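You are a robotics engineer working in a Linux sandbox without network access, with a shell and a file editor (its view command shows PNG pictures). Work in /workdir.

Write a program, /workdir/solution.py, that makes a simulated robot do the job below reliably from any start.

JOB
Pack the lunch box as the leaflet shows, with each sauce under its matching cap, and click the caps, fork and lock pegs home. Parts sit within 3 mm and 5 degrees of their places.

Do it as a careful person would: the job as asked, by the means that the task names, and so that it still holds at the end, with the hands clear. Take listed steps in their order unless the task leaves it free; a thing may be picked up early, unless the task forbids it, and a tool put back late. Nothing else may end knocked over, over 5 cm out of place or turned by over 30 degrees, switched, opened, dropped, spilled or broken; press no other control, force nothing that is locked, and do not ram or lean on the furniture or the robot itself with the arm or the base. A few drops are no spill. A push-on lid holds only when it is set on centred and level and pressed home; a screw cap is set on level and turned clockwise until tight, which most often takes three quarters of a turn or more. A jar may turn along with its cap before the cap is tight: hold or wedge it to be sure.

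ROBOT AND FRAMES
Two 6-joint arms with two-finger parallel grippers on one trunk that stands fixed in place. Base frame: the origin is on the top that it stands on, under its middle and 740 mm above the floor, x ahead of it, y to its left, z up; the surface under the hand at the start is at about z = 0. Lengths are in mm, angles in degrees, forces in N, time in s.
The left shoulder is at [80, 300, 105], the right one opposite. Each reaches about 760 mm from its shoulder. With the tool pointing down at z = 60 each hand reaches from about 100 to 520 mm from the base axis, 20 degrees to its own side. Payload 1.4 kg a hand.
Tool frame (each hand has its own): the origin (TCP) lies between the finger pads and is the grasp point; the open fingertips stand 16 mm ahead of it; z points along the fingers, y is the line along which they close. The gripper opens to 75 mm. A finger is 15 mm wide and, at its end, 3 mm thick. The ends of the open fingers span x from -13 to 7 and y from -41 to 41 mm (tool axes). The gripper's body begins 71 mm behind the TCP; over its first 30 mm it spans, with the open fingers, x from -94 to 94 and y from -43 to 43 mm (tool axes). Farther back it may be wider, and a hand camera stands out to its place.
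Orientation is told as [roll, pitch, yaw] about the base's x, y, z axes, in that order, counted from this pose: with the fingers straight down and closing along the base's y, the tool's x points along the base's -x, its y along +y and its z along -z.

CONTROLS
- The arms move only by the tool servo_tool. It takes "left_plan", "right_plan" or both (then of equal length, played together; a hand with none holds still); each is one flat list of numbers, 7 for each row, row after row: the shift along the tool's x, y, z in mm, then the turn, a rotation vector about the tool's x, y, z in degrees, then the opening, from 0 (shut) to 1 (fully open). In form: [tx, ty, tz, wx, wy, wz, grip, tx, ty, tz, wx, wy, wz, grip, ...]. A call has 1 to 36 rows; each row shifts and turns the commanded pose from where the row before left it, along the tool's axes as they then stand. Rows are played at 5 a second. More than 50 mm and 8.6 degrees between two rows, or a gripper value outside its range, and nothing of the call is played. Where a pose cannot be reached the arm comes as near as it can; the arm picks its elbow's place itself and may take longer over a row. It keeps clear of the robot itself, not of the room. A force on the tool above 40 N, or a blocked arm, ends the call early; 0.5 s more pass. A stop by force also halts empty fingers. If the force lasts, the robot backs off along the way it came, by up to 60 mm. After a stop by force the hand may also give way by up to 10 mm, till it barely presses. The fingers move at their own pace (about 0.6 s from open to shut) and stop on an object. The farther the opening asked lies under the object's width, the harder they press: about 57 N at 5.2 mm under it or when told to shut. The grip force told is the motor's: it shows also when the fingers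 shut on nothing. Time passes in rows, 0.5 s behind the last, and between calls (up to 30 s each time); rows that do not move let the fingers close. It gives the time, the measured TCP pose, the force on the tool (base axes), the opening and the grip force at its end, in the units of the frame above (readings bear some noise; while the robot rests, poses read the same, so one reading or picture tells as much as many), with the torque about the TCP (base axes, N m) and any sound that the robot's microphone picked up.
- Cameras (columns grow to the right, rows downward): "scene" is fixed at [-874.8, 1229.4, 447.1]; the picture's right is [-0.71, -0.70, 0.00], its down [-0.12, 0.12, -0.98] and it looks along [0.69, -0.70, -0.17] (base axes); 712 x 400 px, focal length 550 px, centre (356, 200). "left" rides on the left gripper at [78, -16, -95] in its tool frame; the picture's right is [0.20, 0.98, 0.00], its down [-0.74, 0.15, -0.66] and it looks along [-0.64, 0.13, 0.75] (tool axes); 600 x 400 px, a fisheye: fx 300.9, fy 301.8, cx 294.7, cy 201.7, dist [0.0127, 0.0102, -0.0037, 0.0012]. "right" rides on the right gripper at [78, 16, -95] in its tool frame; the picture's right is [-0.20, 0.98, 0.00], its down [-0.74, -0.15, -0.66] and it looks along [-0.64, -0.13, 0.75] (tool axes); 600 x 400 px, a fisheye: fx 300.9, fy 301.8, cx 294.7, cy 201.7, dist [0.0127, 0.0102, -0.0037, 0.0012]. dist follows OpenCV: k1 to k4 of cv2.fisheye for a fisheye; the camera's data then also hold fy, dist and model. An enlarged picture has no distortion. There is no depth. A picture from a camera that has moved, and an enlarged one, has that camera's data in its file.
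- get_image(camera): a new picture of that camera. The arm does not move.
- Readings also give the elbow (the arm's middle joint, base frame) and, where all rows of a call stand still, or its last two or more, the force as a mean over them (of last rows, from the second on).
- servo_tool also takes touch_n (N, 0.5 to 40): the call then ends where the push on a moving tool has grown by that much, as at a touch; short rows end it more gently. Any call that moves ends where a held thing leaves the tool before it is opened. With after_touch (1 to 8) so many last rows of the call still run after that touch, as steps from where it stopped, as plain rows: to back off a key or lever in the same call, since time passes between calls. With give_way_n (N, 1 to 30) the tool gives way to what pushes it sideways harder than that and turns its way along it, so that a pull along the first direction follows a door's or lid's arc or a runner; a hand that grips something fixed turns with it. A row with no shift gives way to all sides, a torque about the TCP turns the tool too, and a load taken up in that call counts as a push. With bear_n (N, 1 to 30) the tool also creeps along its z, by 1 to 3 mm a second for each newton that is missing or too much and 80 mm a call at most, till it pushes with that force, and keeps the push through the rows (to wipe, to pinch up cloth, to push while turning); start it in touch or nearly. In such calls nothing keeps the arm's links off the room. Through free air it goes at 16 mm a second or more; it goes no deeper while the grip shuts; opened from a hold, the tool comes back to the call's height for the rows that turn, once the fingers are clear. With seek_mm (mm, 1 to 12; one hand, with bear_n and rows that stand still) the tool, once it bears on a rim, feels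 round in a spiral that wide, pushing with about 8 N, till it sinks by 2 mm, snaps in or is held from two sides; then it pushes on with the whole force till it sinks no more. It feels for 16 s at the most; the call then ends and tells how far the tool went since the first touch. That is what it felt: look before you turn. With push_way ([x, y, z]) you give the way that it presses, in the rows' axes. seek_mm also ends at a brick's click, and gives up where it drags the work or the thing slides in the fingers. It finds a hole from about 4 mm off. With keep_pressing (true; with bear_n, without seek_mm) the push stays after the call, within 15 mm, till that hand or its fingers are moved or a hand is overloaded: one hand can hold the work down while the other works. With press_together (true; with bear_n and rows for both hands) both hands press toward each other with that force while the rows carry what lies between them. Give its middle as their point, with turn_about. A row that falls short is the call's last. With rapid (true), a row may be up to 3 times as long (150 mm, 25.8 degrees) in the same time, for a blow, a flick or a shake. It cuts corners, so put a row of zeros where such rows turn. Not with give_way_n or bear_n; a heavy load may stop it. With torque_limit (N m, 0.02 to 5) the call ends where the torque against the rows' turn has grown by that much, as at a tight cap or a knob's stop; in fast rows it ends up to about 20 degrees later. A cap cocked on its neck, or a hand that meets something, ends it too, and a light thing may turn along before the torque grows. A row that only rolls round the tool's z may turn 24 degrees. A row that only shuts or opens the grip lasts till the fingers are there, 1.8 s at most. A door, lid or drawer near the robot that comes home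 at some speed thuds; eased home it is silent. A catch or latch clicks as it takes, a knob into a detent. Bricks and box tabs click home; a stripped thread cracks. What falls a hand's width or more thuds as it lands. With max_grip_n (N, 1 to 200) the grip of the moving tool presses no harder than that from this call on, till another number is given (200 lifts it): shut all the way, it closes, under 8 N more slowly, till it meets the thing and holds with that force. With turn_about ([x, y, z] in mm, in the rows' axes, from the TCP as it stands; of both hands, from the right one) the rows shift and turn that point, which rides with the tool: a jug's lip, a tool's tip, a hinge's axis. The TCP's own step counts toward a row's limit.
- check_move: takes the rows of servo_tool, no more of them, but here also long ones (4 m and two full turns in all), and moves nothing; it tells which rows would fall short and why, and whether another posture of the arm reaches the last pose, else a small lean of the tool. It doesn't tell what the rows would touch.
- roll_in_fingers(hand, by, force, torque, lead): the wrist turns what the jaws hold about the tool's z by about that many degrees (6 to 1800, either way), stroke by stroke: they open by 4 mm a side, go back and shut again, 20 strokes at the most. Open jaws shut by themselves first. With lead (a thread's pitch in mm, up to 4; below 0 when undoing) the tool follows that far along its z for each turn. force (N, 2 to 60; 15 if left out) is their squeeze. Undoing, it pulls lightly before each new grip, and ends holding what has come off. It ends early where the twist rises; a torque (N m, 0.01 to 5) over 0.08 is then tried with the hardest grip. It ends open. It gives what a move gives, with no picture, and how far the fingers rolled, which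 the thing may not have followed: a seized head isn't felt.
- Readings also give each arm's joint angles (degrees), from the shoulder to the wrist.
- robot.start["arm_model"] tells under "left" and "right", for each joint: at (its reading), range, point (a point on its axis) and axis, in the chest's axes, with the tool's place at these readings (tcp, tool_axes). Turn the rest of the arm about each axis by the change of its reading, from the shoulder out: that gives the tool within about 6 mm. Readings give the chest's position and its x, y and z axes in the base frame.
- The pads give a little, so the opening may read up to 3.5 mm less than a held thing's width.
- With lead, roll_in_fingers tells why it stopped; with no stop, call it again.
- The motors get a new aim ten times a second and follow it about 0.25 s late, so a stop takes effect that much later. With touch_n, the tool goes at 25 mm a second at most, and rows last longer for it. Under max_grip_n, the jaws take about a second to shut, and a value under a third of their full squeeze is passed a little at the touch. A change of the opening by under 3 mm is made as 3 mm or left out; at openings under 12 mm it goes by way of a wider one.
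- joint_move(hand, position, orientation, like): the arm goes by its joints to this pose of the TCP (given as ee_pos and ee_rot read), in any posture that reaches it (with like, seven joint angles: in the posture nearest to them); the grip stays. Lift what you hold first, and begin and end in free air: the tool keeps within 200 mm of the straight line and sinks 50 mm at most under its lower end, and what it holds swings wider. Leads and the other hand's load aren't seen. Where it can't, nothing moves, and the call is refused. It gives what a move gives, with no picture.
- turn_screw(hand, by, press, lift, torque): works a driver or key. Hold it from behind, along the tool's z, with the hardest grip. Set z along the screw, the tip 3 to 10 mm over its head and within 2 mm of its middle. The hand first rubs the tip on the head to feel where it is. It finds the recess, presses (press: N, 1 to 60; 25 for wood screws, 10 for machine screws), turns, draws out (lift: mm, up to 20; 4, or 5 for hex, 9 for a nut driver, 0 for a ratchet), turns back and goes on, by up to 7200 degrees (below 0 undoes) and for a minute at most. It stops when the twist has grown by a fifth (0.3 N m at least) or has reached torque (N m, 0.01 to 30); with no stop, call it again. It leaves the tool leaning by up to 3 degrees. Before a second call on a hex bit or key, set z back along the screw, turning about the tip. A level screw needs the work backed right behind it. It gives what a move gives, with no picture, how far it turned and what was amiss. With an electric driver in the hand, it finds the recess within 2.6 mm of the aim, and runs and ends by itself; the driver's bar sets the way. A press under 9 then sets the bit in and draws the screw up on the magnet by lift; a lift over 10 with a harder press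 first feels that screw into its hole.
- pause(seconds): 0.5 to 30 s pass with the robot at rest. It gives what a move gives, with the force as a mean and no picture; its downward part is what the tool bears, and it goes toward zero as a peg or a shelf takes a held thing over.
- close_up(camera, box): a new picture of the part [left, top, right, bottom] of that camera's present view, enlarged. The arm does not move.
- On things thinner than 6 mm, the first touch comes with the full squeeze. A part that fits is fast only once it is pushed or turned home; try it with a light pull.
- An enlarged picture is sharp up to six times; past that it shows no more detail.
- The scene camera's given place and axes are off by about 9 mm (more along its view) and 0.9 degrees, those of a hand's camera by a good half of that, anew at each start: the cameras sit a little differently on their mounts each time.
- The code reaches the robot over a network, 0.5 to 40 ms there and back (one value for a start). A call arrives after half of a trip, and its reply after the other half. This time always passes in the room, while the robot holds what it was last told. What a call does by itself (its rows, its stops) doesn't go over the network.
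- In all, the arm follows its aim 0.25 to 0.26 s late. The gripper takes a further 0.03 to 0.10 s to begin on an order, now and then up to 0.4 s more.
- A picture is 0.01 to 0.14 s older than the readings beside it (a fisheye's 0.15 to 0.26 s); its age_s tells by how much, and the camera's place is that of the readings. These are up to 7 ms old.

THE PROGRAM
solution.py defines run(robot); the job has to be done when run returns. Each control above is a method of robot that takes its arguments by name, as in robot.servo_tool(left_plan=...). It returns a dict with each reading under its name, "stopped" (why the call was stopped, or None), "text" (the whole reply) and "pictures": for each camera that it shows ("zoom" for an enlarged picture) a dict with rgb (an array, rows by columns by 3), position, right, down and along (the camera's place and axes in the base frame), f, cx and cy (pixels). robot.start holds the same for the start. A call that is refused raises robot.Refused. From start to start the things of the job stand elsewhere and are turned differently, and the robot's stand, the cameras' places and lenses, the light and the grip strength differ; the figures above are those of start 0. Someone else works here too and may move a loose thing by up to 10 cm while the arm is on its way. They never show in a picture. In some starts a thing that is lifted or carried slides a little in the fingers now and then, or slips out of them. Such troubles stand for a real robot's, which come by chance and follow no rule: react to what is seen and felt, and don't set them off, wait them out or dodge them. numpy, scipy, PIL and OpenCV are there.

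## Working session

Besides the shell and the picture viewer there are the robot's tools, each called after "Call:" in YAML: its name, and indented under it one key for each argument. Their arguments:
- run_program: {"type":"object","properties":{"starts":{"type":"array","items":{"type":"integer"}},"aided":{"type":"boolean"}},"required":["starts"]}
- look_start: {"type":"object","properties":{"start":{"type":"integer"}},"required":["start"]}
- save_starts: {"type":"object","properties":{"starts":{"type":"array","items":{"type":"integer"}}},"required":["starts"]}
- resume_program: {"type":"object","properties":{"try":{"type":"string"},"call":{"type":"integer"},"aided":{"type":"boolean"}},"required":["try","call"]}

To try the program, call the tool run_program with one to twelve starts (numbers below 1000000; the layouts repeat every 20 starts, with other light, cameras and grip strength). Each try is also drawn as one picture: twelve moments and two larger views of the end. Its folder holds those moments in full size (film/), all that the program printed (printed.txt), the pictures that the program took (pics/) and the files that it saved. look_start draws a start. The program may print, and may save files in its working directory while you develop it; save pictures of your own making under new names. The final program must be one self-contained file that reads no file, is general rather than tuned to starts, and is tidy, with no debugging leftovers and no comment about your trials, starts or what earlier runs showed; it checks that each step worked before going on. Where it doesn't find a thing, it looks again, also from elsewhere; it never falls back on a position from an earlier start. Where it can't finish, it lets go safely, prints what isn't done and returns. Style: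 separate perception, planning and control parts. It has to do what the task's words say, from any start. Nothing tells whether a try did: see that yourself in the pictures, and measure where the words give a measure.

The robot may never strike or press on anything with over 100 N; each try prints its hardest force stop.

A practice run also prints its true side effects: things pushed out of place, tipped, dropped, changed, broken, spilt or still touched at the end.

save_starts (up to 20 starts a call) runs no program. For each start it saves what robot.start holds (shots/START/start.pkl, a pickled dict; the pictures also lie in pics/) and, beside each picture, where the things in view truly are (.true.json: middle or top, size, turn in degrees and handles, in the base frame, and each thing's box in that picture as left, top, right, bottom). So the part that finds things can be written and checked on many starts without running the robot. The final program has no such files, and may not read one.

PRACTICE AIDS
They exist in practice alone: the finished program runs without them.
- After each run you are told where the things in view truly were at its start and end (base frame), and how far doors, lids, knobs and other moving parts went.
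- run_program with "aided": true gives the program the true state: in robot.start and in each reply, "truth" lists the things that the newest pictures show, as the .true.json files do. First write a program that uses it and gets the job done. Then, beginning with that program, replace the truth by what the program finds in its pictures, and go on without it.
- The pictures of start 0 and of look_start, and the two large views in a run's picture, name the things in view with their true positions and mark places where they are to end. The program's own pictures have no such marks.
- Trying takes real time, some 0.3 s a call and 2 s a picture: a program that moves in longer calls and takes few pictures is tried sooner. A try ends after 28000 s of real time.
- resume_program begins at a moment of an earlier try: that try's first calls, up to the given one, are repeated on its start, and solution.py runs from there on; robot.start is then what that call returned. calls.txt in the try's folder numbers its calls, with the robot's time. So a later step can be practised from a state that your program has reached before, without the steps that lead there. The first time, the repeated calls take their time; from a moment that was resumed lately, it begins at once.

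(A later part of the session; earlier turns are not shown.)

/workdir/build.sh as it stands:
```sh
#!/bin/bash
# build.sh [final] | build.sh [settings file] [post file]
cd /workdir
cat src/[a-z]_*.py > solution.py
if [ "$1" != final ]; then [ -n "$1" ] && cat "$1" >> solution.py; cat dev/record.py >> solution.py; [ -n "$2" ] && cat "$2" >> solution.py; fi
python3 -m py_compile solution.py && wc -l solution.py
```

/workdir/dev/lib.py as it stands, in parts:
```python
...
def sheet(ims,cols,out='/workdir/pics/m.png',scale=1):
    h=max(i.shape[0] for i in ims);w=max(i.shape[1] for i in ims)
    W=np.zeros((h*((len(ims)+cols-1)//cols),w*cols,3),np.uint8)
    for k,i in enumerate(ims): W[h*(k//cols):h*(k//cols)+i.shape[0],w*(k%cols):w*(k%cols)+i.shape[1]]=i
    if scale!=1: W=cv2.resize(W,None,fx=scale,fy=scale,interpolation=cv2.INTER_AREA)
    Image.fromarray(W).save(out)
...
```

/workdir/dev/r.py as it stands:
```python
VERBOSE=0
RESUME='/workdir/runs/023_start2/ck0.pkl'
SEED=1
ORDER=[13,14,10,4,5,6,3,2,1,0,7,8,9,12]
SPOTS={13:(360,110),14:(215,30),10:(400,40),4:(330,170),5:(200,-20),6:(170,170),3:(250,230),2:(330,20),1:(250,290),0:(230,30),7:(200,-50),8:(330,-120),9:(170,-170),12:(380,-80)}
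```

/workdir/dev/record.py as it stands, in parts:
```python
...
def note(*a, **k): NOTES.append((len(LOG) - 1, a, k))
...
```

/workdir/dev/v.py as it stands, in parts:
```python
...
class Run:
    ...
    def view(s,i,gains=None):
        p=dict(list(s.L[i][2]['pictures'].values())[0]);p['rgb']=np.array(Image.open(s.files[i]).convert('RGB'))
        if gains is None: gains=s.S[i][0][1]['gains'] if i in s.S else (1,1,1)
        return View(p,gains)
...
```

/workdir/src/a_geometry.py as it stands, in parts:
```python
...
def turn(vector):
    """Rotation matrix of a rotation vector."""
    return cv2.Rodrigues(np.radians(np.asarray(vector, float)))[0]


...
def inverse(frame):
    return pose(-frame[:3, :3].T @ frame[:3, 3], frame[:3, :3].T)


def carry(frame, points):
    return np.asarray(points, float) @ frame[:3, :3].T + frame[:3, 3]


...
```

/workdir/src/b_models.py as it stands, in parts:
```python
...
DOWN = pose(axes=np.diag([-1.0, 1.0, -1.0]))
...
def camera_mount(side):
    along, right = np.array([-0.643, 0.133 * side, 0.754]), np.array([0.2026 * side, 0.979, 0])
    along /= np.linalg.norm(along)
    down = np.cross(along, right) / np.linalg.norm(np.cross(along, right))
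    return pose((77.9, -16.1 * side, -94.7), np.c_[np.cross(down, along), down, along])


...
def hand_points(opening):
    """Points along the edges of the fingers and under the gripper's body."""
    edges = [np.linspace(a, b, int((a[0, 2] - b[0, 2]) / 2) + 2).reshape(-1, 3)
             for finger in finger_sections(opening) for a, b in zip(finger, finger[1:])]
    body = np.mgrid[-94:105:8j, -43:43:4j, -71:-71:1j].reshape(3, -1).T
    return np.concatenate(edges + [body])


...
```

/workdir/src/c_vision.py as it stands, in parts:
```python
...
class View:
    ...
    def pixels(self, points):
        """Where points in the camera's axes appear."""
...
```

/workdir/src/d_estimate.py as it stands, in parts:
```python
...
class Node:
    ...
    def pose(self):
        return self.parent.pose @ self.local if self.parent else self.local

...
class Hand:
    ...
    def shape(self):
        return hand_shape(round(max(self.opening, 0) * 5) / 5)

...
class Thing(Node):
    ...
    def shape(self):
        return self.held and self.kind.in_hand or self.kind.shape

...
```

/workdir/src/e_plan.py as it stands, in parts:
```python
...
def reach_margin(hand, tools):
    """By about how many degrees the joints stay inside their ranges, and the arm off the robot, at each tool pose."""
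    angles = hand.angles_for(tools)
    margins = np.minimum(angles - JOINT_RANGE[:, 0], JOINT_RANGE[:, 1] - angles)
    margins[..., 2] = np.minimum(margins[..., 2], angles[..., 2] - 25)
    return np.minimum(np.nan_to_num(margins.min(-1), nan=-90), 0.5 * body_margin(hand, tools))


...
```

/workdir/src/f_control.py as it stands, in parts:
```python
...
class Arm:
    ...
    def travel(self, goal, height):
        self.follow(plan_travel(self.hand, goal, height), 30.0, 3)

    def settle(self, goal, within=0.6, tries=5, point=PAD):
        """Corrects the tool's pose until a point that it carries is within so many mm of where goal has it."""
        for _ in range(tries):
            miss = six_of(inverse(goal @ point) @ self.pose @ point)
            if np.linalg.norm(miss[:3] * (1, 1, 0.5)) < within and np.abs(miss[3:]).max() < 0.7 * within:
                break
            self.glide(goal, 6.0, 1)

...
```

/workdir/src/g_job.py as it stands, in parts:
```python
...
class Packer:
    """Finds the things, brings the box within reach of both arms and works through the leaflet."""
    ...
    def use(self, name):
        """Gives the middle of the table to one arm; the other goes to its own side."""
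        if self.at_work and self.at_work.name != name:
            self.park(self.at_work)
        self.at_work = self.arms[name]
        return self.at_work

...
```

Call:
resume_program:
  try: "runs/023_start2"
  call: 40
  aided: true

```text
start 2: the program ran to its end; ended at 800 s after 290 calls; force stops 0; side effects: none; picture: runs/024_start2/film.png
truly, at the start (base frame, mm): lunch box middle [336.0, 5.0, 33.0], turned -4.0 degrees; ice pack middle [414.0, 372.0, 12.0], turned -89.0 degrees; rolled lettuce wrap middle [344.0, 371.0, 20.0], turned -89.0 degrees; long divider middle [284.0, 358.0, 30.0], turned -89.0 degrees; short divider middle [286.0, 224.0, 30.0], turned -89.0 degrees; ketchup pot middle [229.0, 353.0, 26.0], turned -89.0 degrees; mustard pot middle [230.0, 283.0, 26.0], turned -89.0 degrees; mayo pot middle [228.0, 423.0, 26.0], turned -89.0 degrees; lunch box lid middle [326.0, -248.0, 20.0], turned -76.0 degrees; red pot cap middle [300.0, -403.0, 10.0], turned -76.0 degrees; yellow pot cap middle [433.0, -371.0, 10.0], turned -76.0 degrees; white pot cap middle [367.0, -387.0, 10.0], turned -76.0 degrees; lunch fork middle [203.0, -268.0, 17.0], turned -76.0 degrees; lock peg middle [416.0, 225.0, 19.0], turned -89.0 degrees; lock peg middle [351.0, 224.0, 19.0], turned -89.0 degrees; first lunch tray middle [323.0, 319.0, 9.0], turned -89.0 degrees
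truly, at the end (base frame, mm): lunch box middle [212.0, -23.0, 33.0], turned 44.0 degrees; ice pack middle [225.0, 16.0, 66.0], turned -116.0 degrees; rolled lettuce wrap middle [233.0, 299.0, 27.0], turned -133.0 degrees; long divider middle [398.0, 112.0, 9.0], turned -139.0 degrees; short divider middle [246.0, 227.0, 16.0], turned -101.0 degrees; ketchup pot middle [330.0, 128.0, 18.0], turned -179.0 degrees; mustard pot middle [199.0, -26.0, 26.0], turned -119.0 degrees; mayo pot middle [216.0, 139.0, 18.0], turned -117.0 degrees; mini shaker middle [456.0, 89.0, 11.0], turned -152.0 degrees; lunch box lid middle [326.0, -248.0, 20.0], turned -76.0 degrees; red pot cap middle [200.0, -101.0, 20.0], turned 117.0 degrees; yellow pot cap middle [327.0, -126.0, 14.0], turned -18.0 degrees; white pot cap middle [149.0, -137.0, 6.0], turned -22.0 degrees; lunch fork middle [395.0, -75.0, 6.0], turned -29.0 degrees; lock peg middle [216.0, 27.0, 19.0], turned -179.0 degrees; lock peg middle [381.0, 143.0, 13.0], turned 29.0 degrees
lock peg 37 [([416.0, 225.0, 19.0], -89.0, 0), ([361.0, 109.0, 15.0], -164.0, 0)]
lock peg 54 [([216.0, 28.0, 19.0], -179.0, 1), ([361.0, 109.0, 15.0], -164.0, 0)]
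shaker 73 [([409.0, 36.0, 11.0], -115.0, 90)]
ketchup pot 97 [([331.0, 128.0, 18.0], -179.0, 90)]
mustard pot 118 [([199.0, -25.0, 26.0], -119.0, 0)]
mayo pot 139 [([216.0, 139.0, 18.0], -117.0, 90)]
short divider 157 [([246.0, 231.0, 15.0], -85.0, 68)]
long divider 176 [([398.0, 112.0, 9.0], -139.0, 94)]
wrap 194 [([233.0, 300.0, 27.0], -133.0, 40)]
ice pack 213 [([225.0, 16.0, 66.0], -116.0, 9)]
red cap 233 [([200.0, -101.0, 20.0], 117.0, 180)]
yellow cap 253 [([327.0, -126.0, 14.0], -18.0, 26)]
white cap 271 [([149.0, -137.0, 6.0], -22.0, 180)]
fork 290 [([395.0, -75.0, 6.0], -29.0, 180)]
```

```bash
cd /workdir/dev && export OMP_NUM_THREADS=1 && cat > shots.py <<'E'
from v import *
R=Run(sys.argv[1]);ims=[];sel=sys.argv[2:]
for i,a,k in R.N:
    if a[0]=='shot' and (not sel or any(s in a[1] for s in sel)):
        v=R.view(i,k['gains']);tr=[t for t in k['truth'] if t['centre'][2]!=19 or t['centre'][0]<300] or k['truth']
        if not tr: continue
        c=v.pixels(carry(inverse(k['camera']),tr[0]['centre'])).astype(int);h=60 if not any(s in a[1] for s in('long','ice','wrap','fork')) else 120
        im=np.pad(v.rgb.clip(0,255).astype(np.uint8),((300,300),(300,300),(0,0)))[c[1]+300-h:c[1]+300+h,c[0]+300-h:c[0]+300+h]
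        im=cv2.resize(im,(210,210),interpolation=cv2.INTER_CUBIC);cv2.putText(im,f'{i}',(3,16),0,.5,(255,0,255),1);ims.append(im)
sheet(ims,6)
E
python3 shots.py 024_start2
```

```text
(no output)
```

View /workdir/pics/m.png

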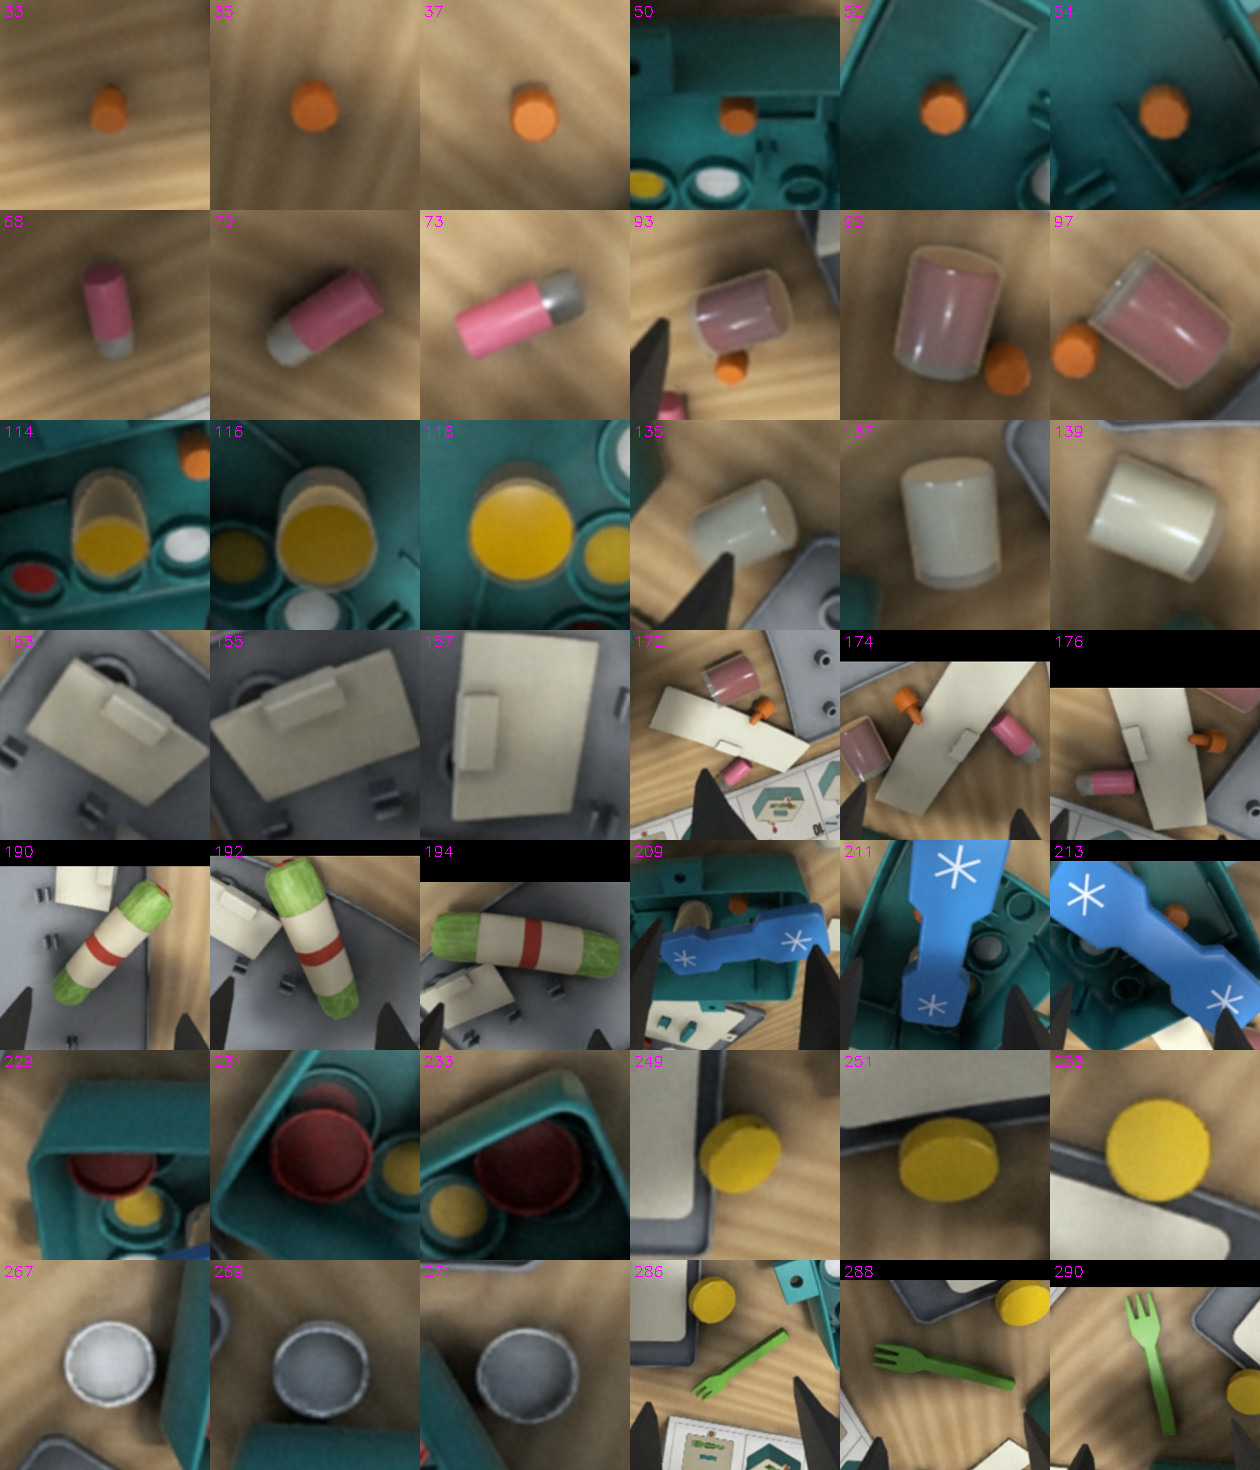

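```bash
cd /workdir && cat > dev/x_hand.py <<'E'

# ---- experiment: the hand seen from the side ----
def _work(self):
    arm = self.use('left'); robot = arm.robot
    for yaw, lean, xy in ((45, 0, (230, 420)), (-45, 0, (230, 420)), (45, 48, (330, 520)), (45, -20, (200, 420))):
        goal = pose((*xy, 140), turn((0, 0, yaw)) @ turn((0, -lean, 0))) @ DOWN
        print(yaw, lean, reach_margin(arm.hand, goal))
        arm.opening = 40
        arm.travel(goal, 150); arm.settle(goal)
        p = robot.start['pictures'].get('scene') or robot.get_image(camera='scene')['pictures']['scene']
        d = carry(arm.pose, (0, 0, -90)) - p['position']; c = np.array([p['cx'], p['cy']]) + p['f'] * np.array([d @ p['right'], d @ p['down']]) / (d @ p['along'])
        robot.close_up(camera='scene', box=[int(c[0] - 80), int(c[1] - 70), int(c[0] + 80), int(c[1] + 70)])
        note('tool', pose=arm.pose)
Packer.work = _work
E
./build.sh dev/r.py dev/x_hand.py
```

```text
1856 solution.py
```

Call:
resume_program:
  try: "runs/023_start2"
  call: 40

```text
start 2: the program ran to its end; ended at 158 s after 26 calls; force stops 0; side effects: none; picture: runs/025_start2/film.png
truly, at the start (base frame, mm): lunch box middle [336.0, 5.0, 33.0], turned -4.0 degrees; ice pack middle [414.0, 372.0, 12.0], turned -89.0 degrees; rolled lettuce wrap middle [344.0, 371.0, 20.0], turned -89.0 degrees; long divider middle [284.0, 358.0, 30.0], turned -89.0 degrees; short divider middle [286.0, 224.0, 30.0], turned -89.0 degrees; ketchup pot middle [229.0, 353.0, 26.0], turned -89.0 degrees; mustard pot middle [230.0, 283.0, 26.0], turned -89.0 degrees; mayo pot middle [228.0, 423.0, 26.0], turned -89.0 degrees; lunch box lid middle [326.0, -248.0, 20.0], turned -76.0 degrees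; red pot cap middle [300.0, -403.0, 10.0], turned -76.0 degrees; yellow pot cap middle [433.0, -371.0, 10.0], turned -76.0 degrees; white pot cap middle [367.0, -387.0, 10.0], turned -76.0 degrees; lunch fork middle [203.0, -268.0, 17.0], turned -76.0 degrees; lock peg middle [416.0, 225.0, 19.0], turned -89.0 degrees; lock peg middle [351.0, 224.0, 19.0], turned -89.0 degrees; first lunch tray middle [323.0, 319.0, 9.0], turned -89.0 degrees
truly, at the end (base frame, mm): lunch box middle [336.0, 5.0, 33.0], turned -4.0 degrees; ice pack middle [414.0, 372.0, 12.0], turned -89.0 degrees; rolled lettuce wrap middle [344.0, 371.0, 20.0], turned -89.0 degrees; long divider middle [284.0, 358.0, 30.0], turned -89.0 degrees; short divider middle [286.0, 224.0, 30.0], turned -89.0 degrees; ketchup pot middle [229.0, 353.0, 26.0], turned -89.0 degrees; mustard pot middle [230.0, 283.0, 26.0], turned -89.0 degrees; mayo pot middle [228.0, 423.0, 26.0], turned -89.0 degrees; mini shaker middle [229.0, 213.0, 29.0], turned -89.0 degrees; lunch box lid middle [326.0, -248.0, 20.0], turned -76.0 degrees; red pot cap middle [300.0, -403.0, 10.0], turned -76.0 degrees; yellow pot cap middle [433.0, -371.0, 10.0], turned -76.0 degrees; white pot cap middle [367.0, -387.0, 10.0], turned -76.0 degrees; lunch fork middle [203.0, -268.0, 17.0], turned -76.0 degrees; lock peg middle [416.0, 225.0, 19.0], turned -89.0 degrees; lock peg middle [351.0, 224.0, 19.0], turned -89.0 degrees
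45 0 10.333631443471461
-45 0 9.169494002664507
45 48 50.15565183579601
45 -20 -2.968802849412782
```

```bash
cd /workdir/dev && export OMP_NUM_THREADS=1 && cat > hs.py <<'E'
from v import *
R=Run('025_start2');ims=[]
for i,a,k in R.N:
    if a[0]=='tool':
        v=R.view(i);p=list(R.L[i][2]['pictures'].values())[0];cam=pose(p['position'],np.c_[p['right'],p['down'],p['along']])
        T=inverse(cam)@k['pose'];im=(255*(v.rgb/255)**.6).clip(0,255).astype(np.uint8).copy()
        P=lambda q:v.pixels(carry(T,q))
        for q,c in((hand_points(40),(255,255,0)),(np.array([camera_mount(1)[:3,3]]),(255,0,0))):
            for u in P(q): cv2.circle(im,tuple(u.round().astype(int)),1 if len(q)>1 else 3,c,-1)
        for x in(-100,-50,0,50,100):
            for z in(0,-50,-100,-150,-200): cv2.drawMarker(im,tuple(P(np.array([x,0,z])).round().astype(int)),(0,255,255),0,7)
        ims.append(im)
print(ims[0].shape);sheet(ims,2,scale=640/ims[0].shape[1])
E
python3 hs.py
```

```text
(400, 712, 3)
```

View /workdir/pics/m.png

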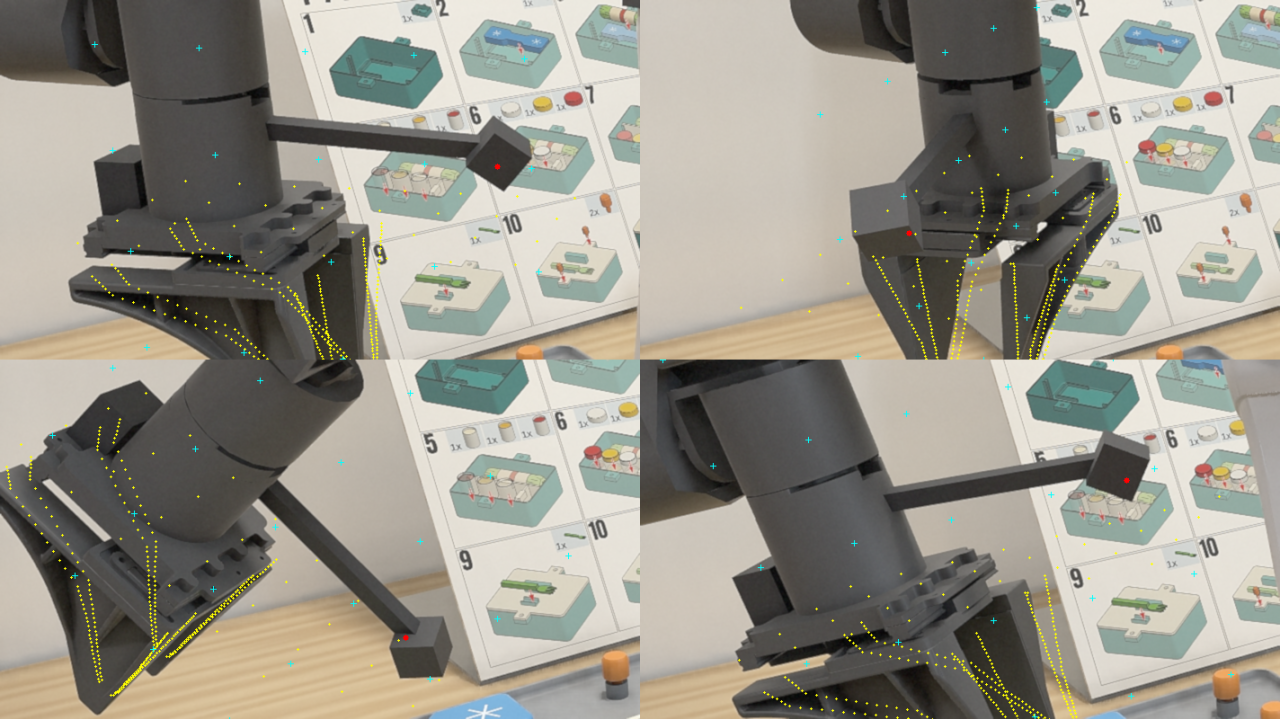

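```bash
cd /workdir/dev && export OMP_NUM_THREADS=1 && cat > col.py <<'E'
from v import *
R=Run(sys.argv[1])
for i,a,k in R.N:
    if a[0]=='shot' and any(s in a[1] for s in sys.argv[2:]):
        v=R.view(i,k['gains']);c=np.array(k['truth'][0]['centre']);out=[]
        for d in((0,0,0),(0,0,-14),(0,-45,-c[2])):
            p=v.pixels(carry(inverse(k['camera']),c+d)).astype(int).clip(6,393) if 0 else v.pixels(carry(inverse(k['camera']),c+d)).astype(int)
            rgb=np.median(v.rgb[max(p[1]-5,0):p[1]+5,max(p[0]-5,0):p[0]+5].reshape(-1,3),0);l=np.log(rgb+12);out.append(f"{rgb.round()} ({l[0]-l[1]:.2f},{l[2]-l[1]:.2f})")
        print(i,a[1],*out)
E
python3 col.py 024_start2 pot cap div shaker 2>&1 | grep -v Warn; python3 v.py 021 | tail -12 | cut -c1-100
```

```text
68 shaker [129.  68.  83.] (0.57,0.17) [133.  70.  85.] (0.58,0.17) [111.  92.  65.] (0.17,-0.31)
70 shaker [116.  60.  73.] (0.58,0.16) [81. 42. 45.] (0.55,0.06) [107.  89.  64.] (0.16,-0.29)
73 shaker [227. 141. 162.] (0.44,0.13) [225. 138. 161.] (0.46,0.14) [147. 121.  88.] (0.18,-0.29)
93 ketchup pot [124.  97.  98.] (0.22,0.01) [105.  79.  80.] (0.25,0.01) [172. 143. 101.] (0.17,-0.31)
95 ketchup pot [134. 111. 110.] (0.17,-0.01) [131. 101. 100.] (0.23,-0.01) [78. 63. 43.] (0.18,-0.30)
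97 ketchup pot [149. 102. 102.] (0.34,-0.01) [147.  99.  98.] (0.36,-0.00) [174. 148. 111.] (0.15,-0.27)
114 mustard pot [129. 100.  28.] (0.23,-1.02) [72. 64. 48.] (0.10,-0.23) [20. 54. 54.] (-0.72,-0.01)
116 mustard pot [106.  82.   3.] (0.23,-1.86) [104.  80.   6.] (0.23,-1.64) [ 5. 12. 11.] (-0.35,-0.06)
118 mustard pot [186. 146.  26.] (0.23,-1.44) [189. 151.  48.] (0.21,-1.00) [34. 74. 73.] (-0.63,-0.01)
135 mayo pot [140. 146. 136.] (-0.04,-0.07) [137. 141. 131.] (-0.03,-0.07) [105.  89.  66.] (0.15,-0.25)
137 mayo pot [140. 144. 135.] (-0.03,-0.06) [141. 145. 135.] (-0.03,-0.06) [58. 49. 35.] (0.14,-0.27)
139 mayo pot [203. 205. 188.] (-0.01,-0.08) [200. 202. 183.] (-0.01,-0.09) [64. 54. 39.] (0.14,-0.27)
153 short divider [148. 144. 126.] (0.03,-0.12) [147. 143. 125.] (0.03,-0.12) [ 95.  98. 101.] (-0.03,0.03)
155 short divider [114. 110.  96.] (0.03,-0.13) [108. 105.  91.] (0.03,-0.13) [48. 50. 53.] (-0.04,0.05)
157 short divider [155. 152. 133.] (0.02,-0.12) [161. 157. 138.] (0.02,-0.12) [53. 55. 56.] (-0.03,0.01)
172 long divider [229. 230. 213.] (-0.00,-0.07) [229. 230. 213.] (-0.00,-0.07) [177. 151. 108.] (0.15,-0.31)
174 long divider [144. 142. 127.] (0.01,-0.10) [154. 151. 135.] (0.02,-0.10) [78. 64. 46.] (0.17,-0.27)
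176 long divider [167. 165. 150.] (0.01,-0.09) [173. 171. 155.] (0.01,-0.09) [161. 133.  95.] (0.18,-0.30)
229 red cap [54. 37. 37.] (0.30,-0.00) [28. 79. 84.] (-0.82,0.06) [104.  89.  68.] (0.13,-0.23)
231 red cap [66. 26. 25.] (0.72,-0.02) [78. 32. 31.] (0.71,-0.02) [65. 62. 48.] (0.05,-0.20)
233 red cap [41. 13. 13.] (0.76,-0.00) [50. 23. 24.] (0.57,0.01) [130. 112.  88.] (0.14,-0.21)
249 yellow cap [160. 131.  28.] (0.18,-1.28) [146. 123.  29.] (0.16,-1.20) [139. 138. 127.] (0.00,-0.08)
251 yellow cap [133. 110.  24.] (0.17,-1.23) [133. 111.  25.] (0.17,-1.20) [133. 132. 120.] (0.01,-0.09)
253 yellow cap [206. 178.  57.] (0.14,-1.01) [205. 176.  57.] (0.14,-1.01) [197. 195. 180.] (0.01,-0.08)
267 white cap [199. 205. 209.] (-0.03,0.02) [199. 205. 208.] (-0.03,0.01) [114.  98.  74.] (0.14,-0.24)
269 white cap [ 95. 104. 112.] (-0.08,0.07) [ 91.  98. 105.] (-0.07,0.06) [86. 74. 56.] (0.13,-0.23)
271 white cap [ 99. 107. 114.] (-0.07,0.06) [106. 113. 119.] (-0.05,0.05) [147. 126.  99.] (0.14,-0.22)
False
4 370_right.png red cap:0.95 red cap:0.95
6 372_right.png red cap:0.92 red cap:0.95
18 385_right.png red cap:0.98 red cap:0.97 lunch box:0.99 lunch box:0.99 ketchup pot:0.98
26 393_right.png red cap:0.95 red cap:0.97 lunch box:0.99 lunch box:0.99 ketchup pot:0.97
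32 399_right.png red cap:0.98 red cap:0.98 lunch box:0.99 lunch box:0.99 ketchup pot:0.91
38 405_right.png red cap:0.97 red cap:0.97 lunch box:0.99 lunch box:0.99 ketchup pot:0.94
49 416_right.png lunch box:0.99 lunch box:0.99 red cap:0.91 red cap:0.95
51 419_right.png red cap:0.78 red cap:0.95
53 421_right.png red cap:0.73 red cap:0.73
```

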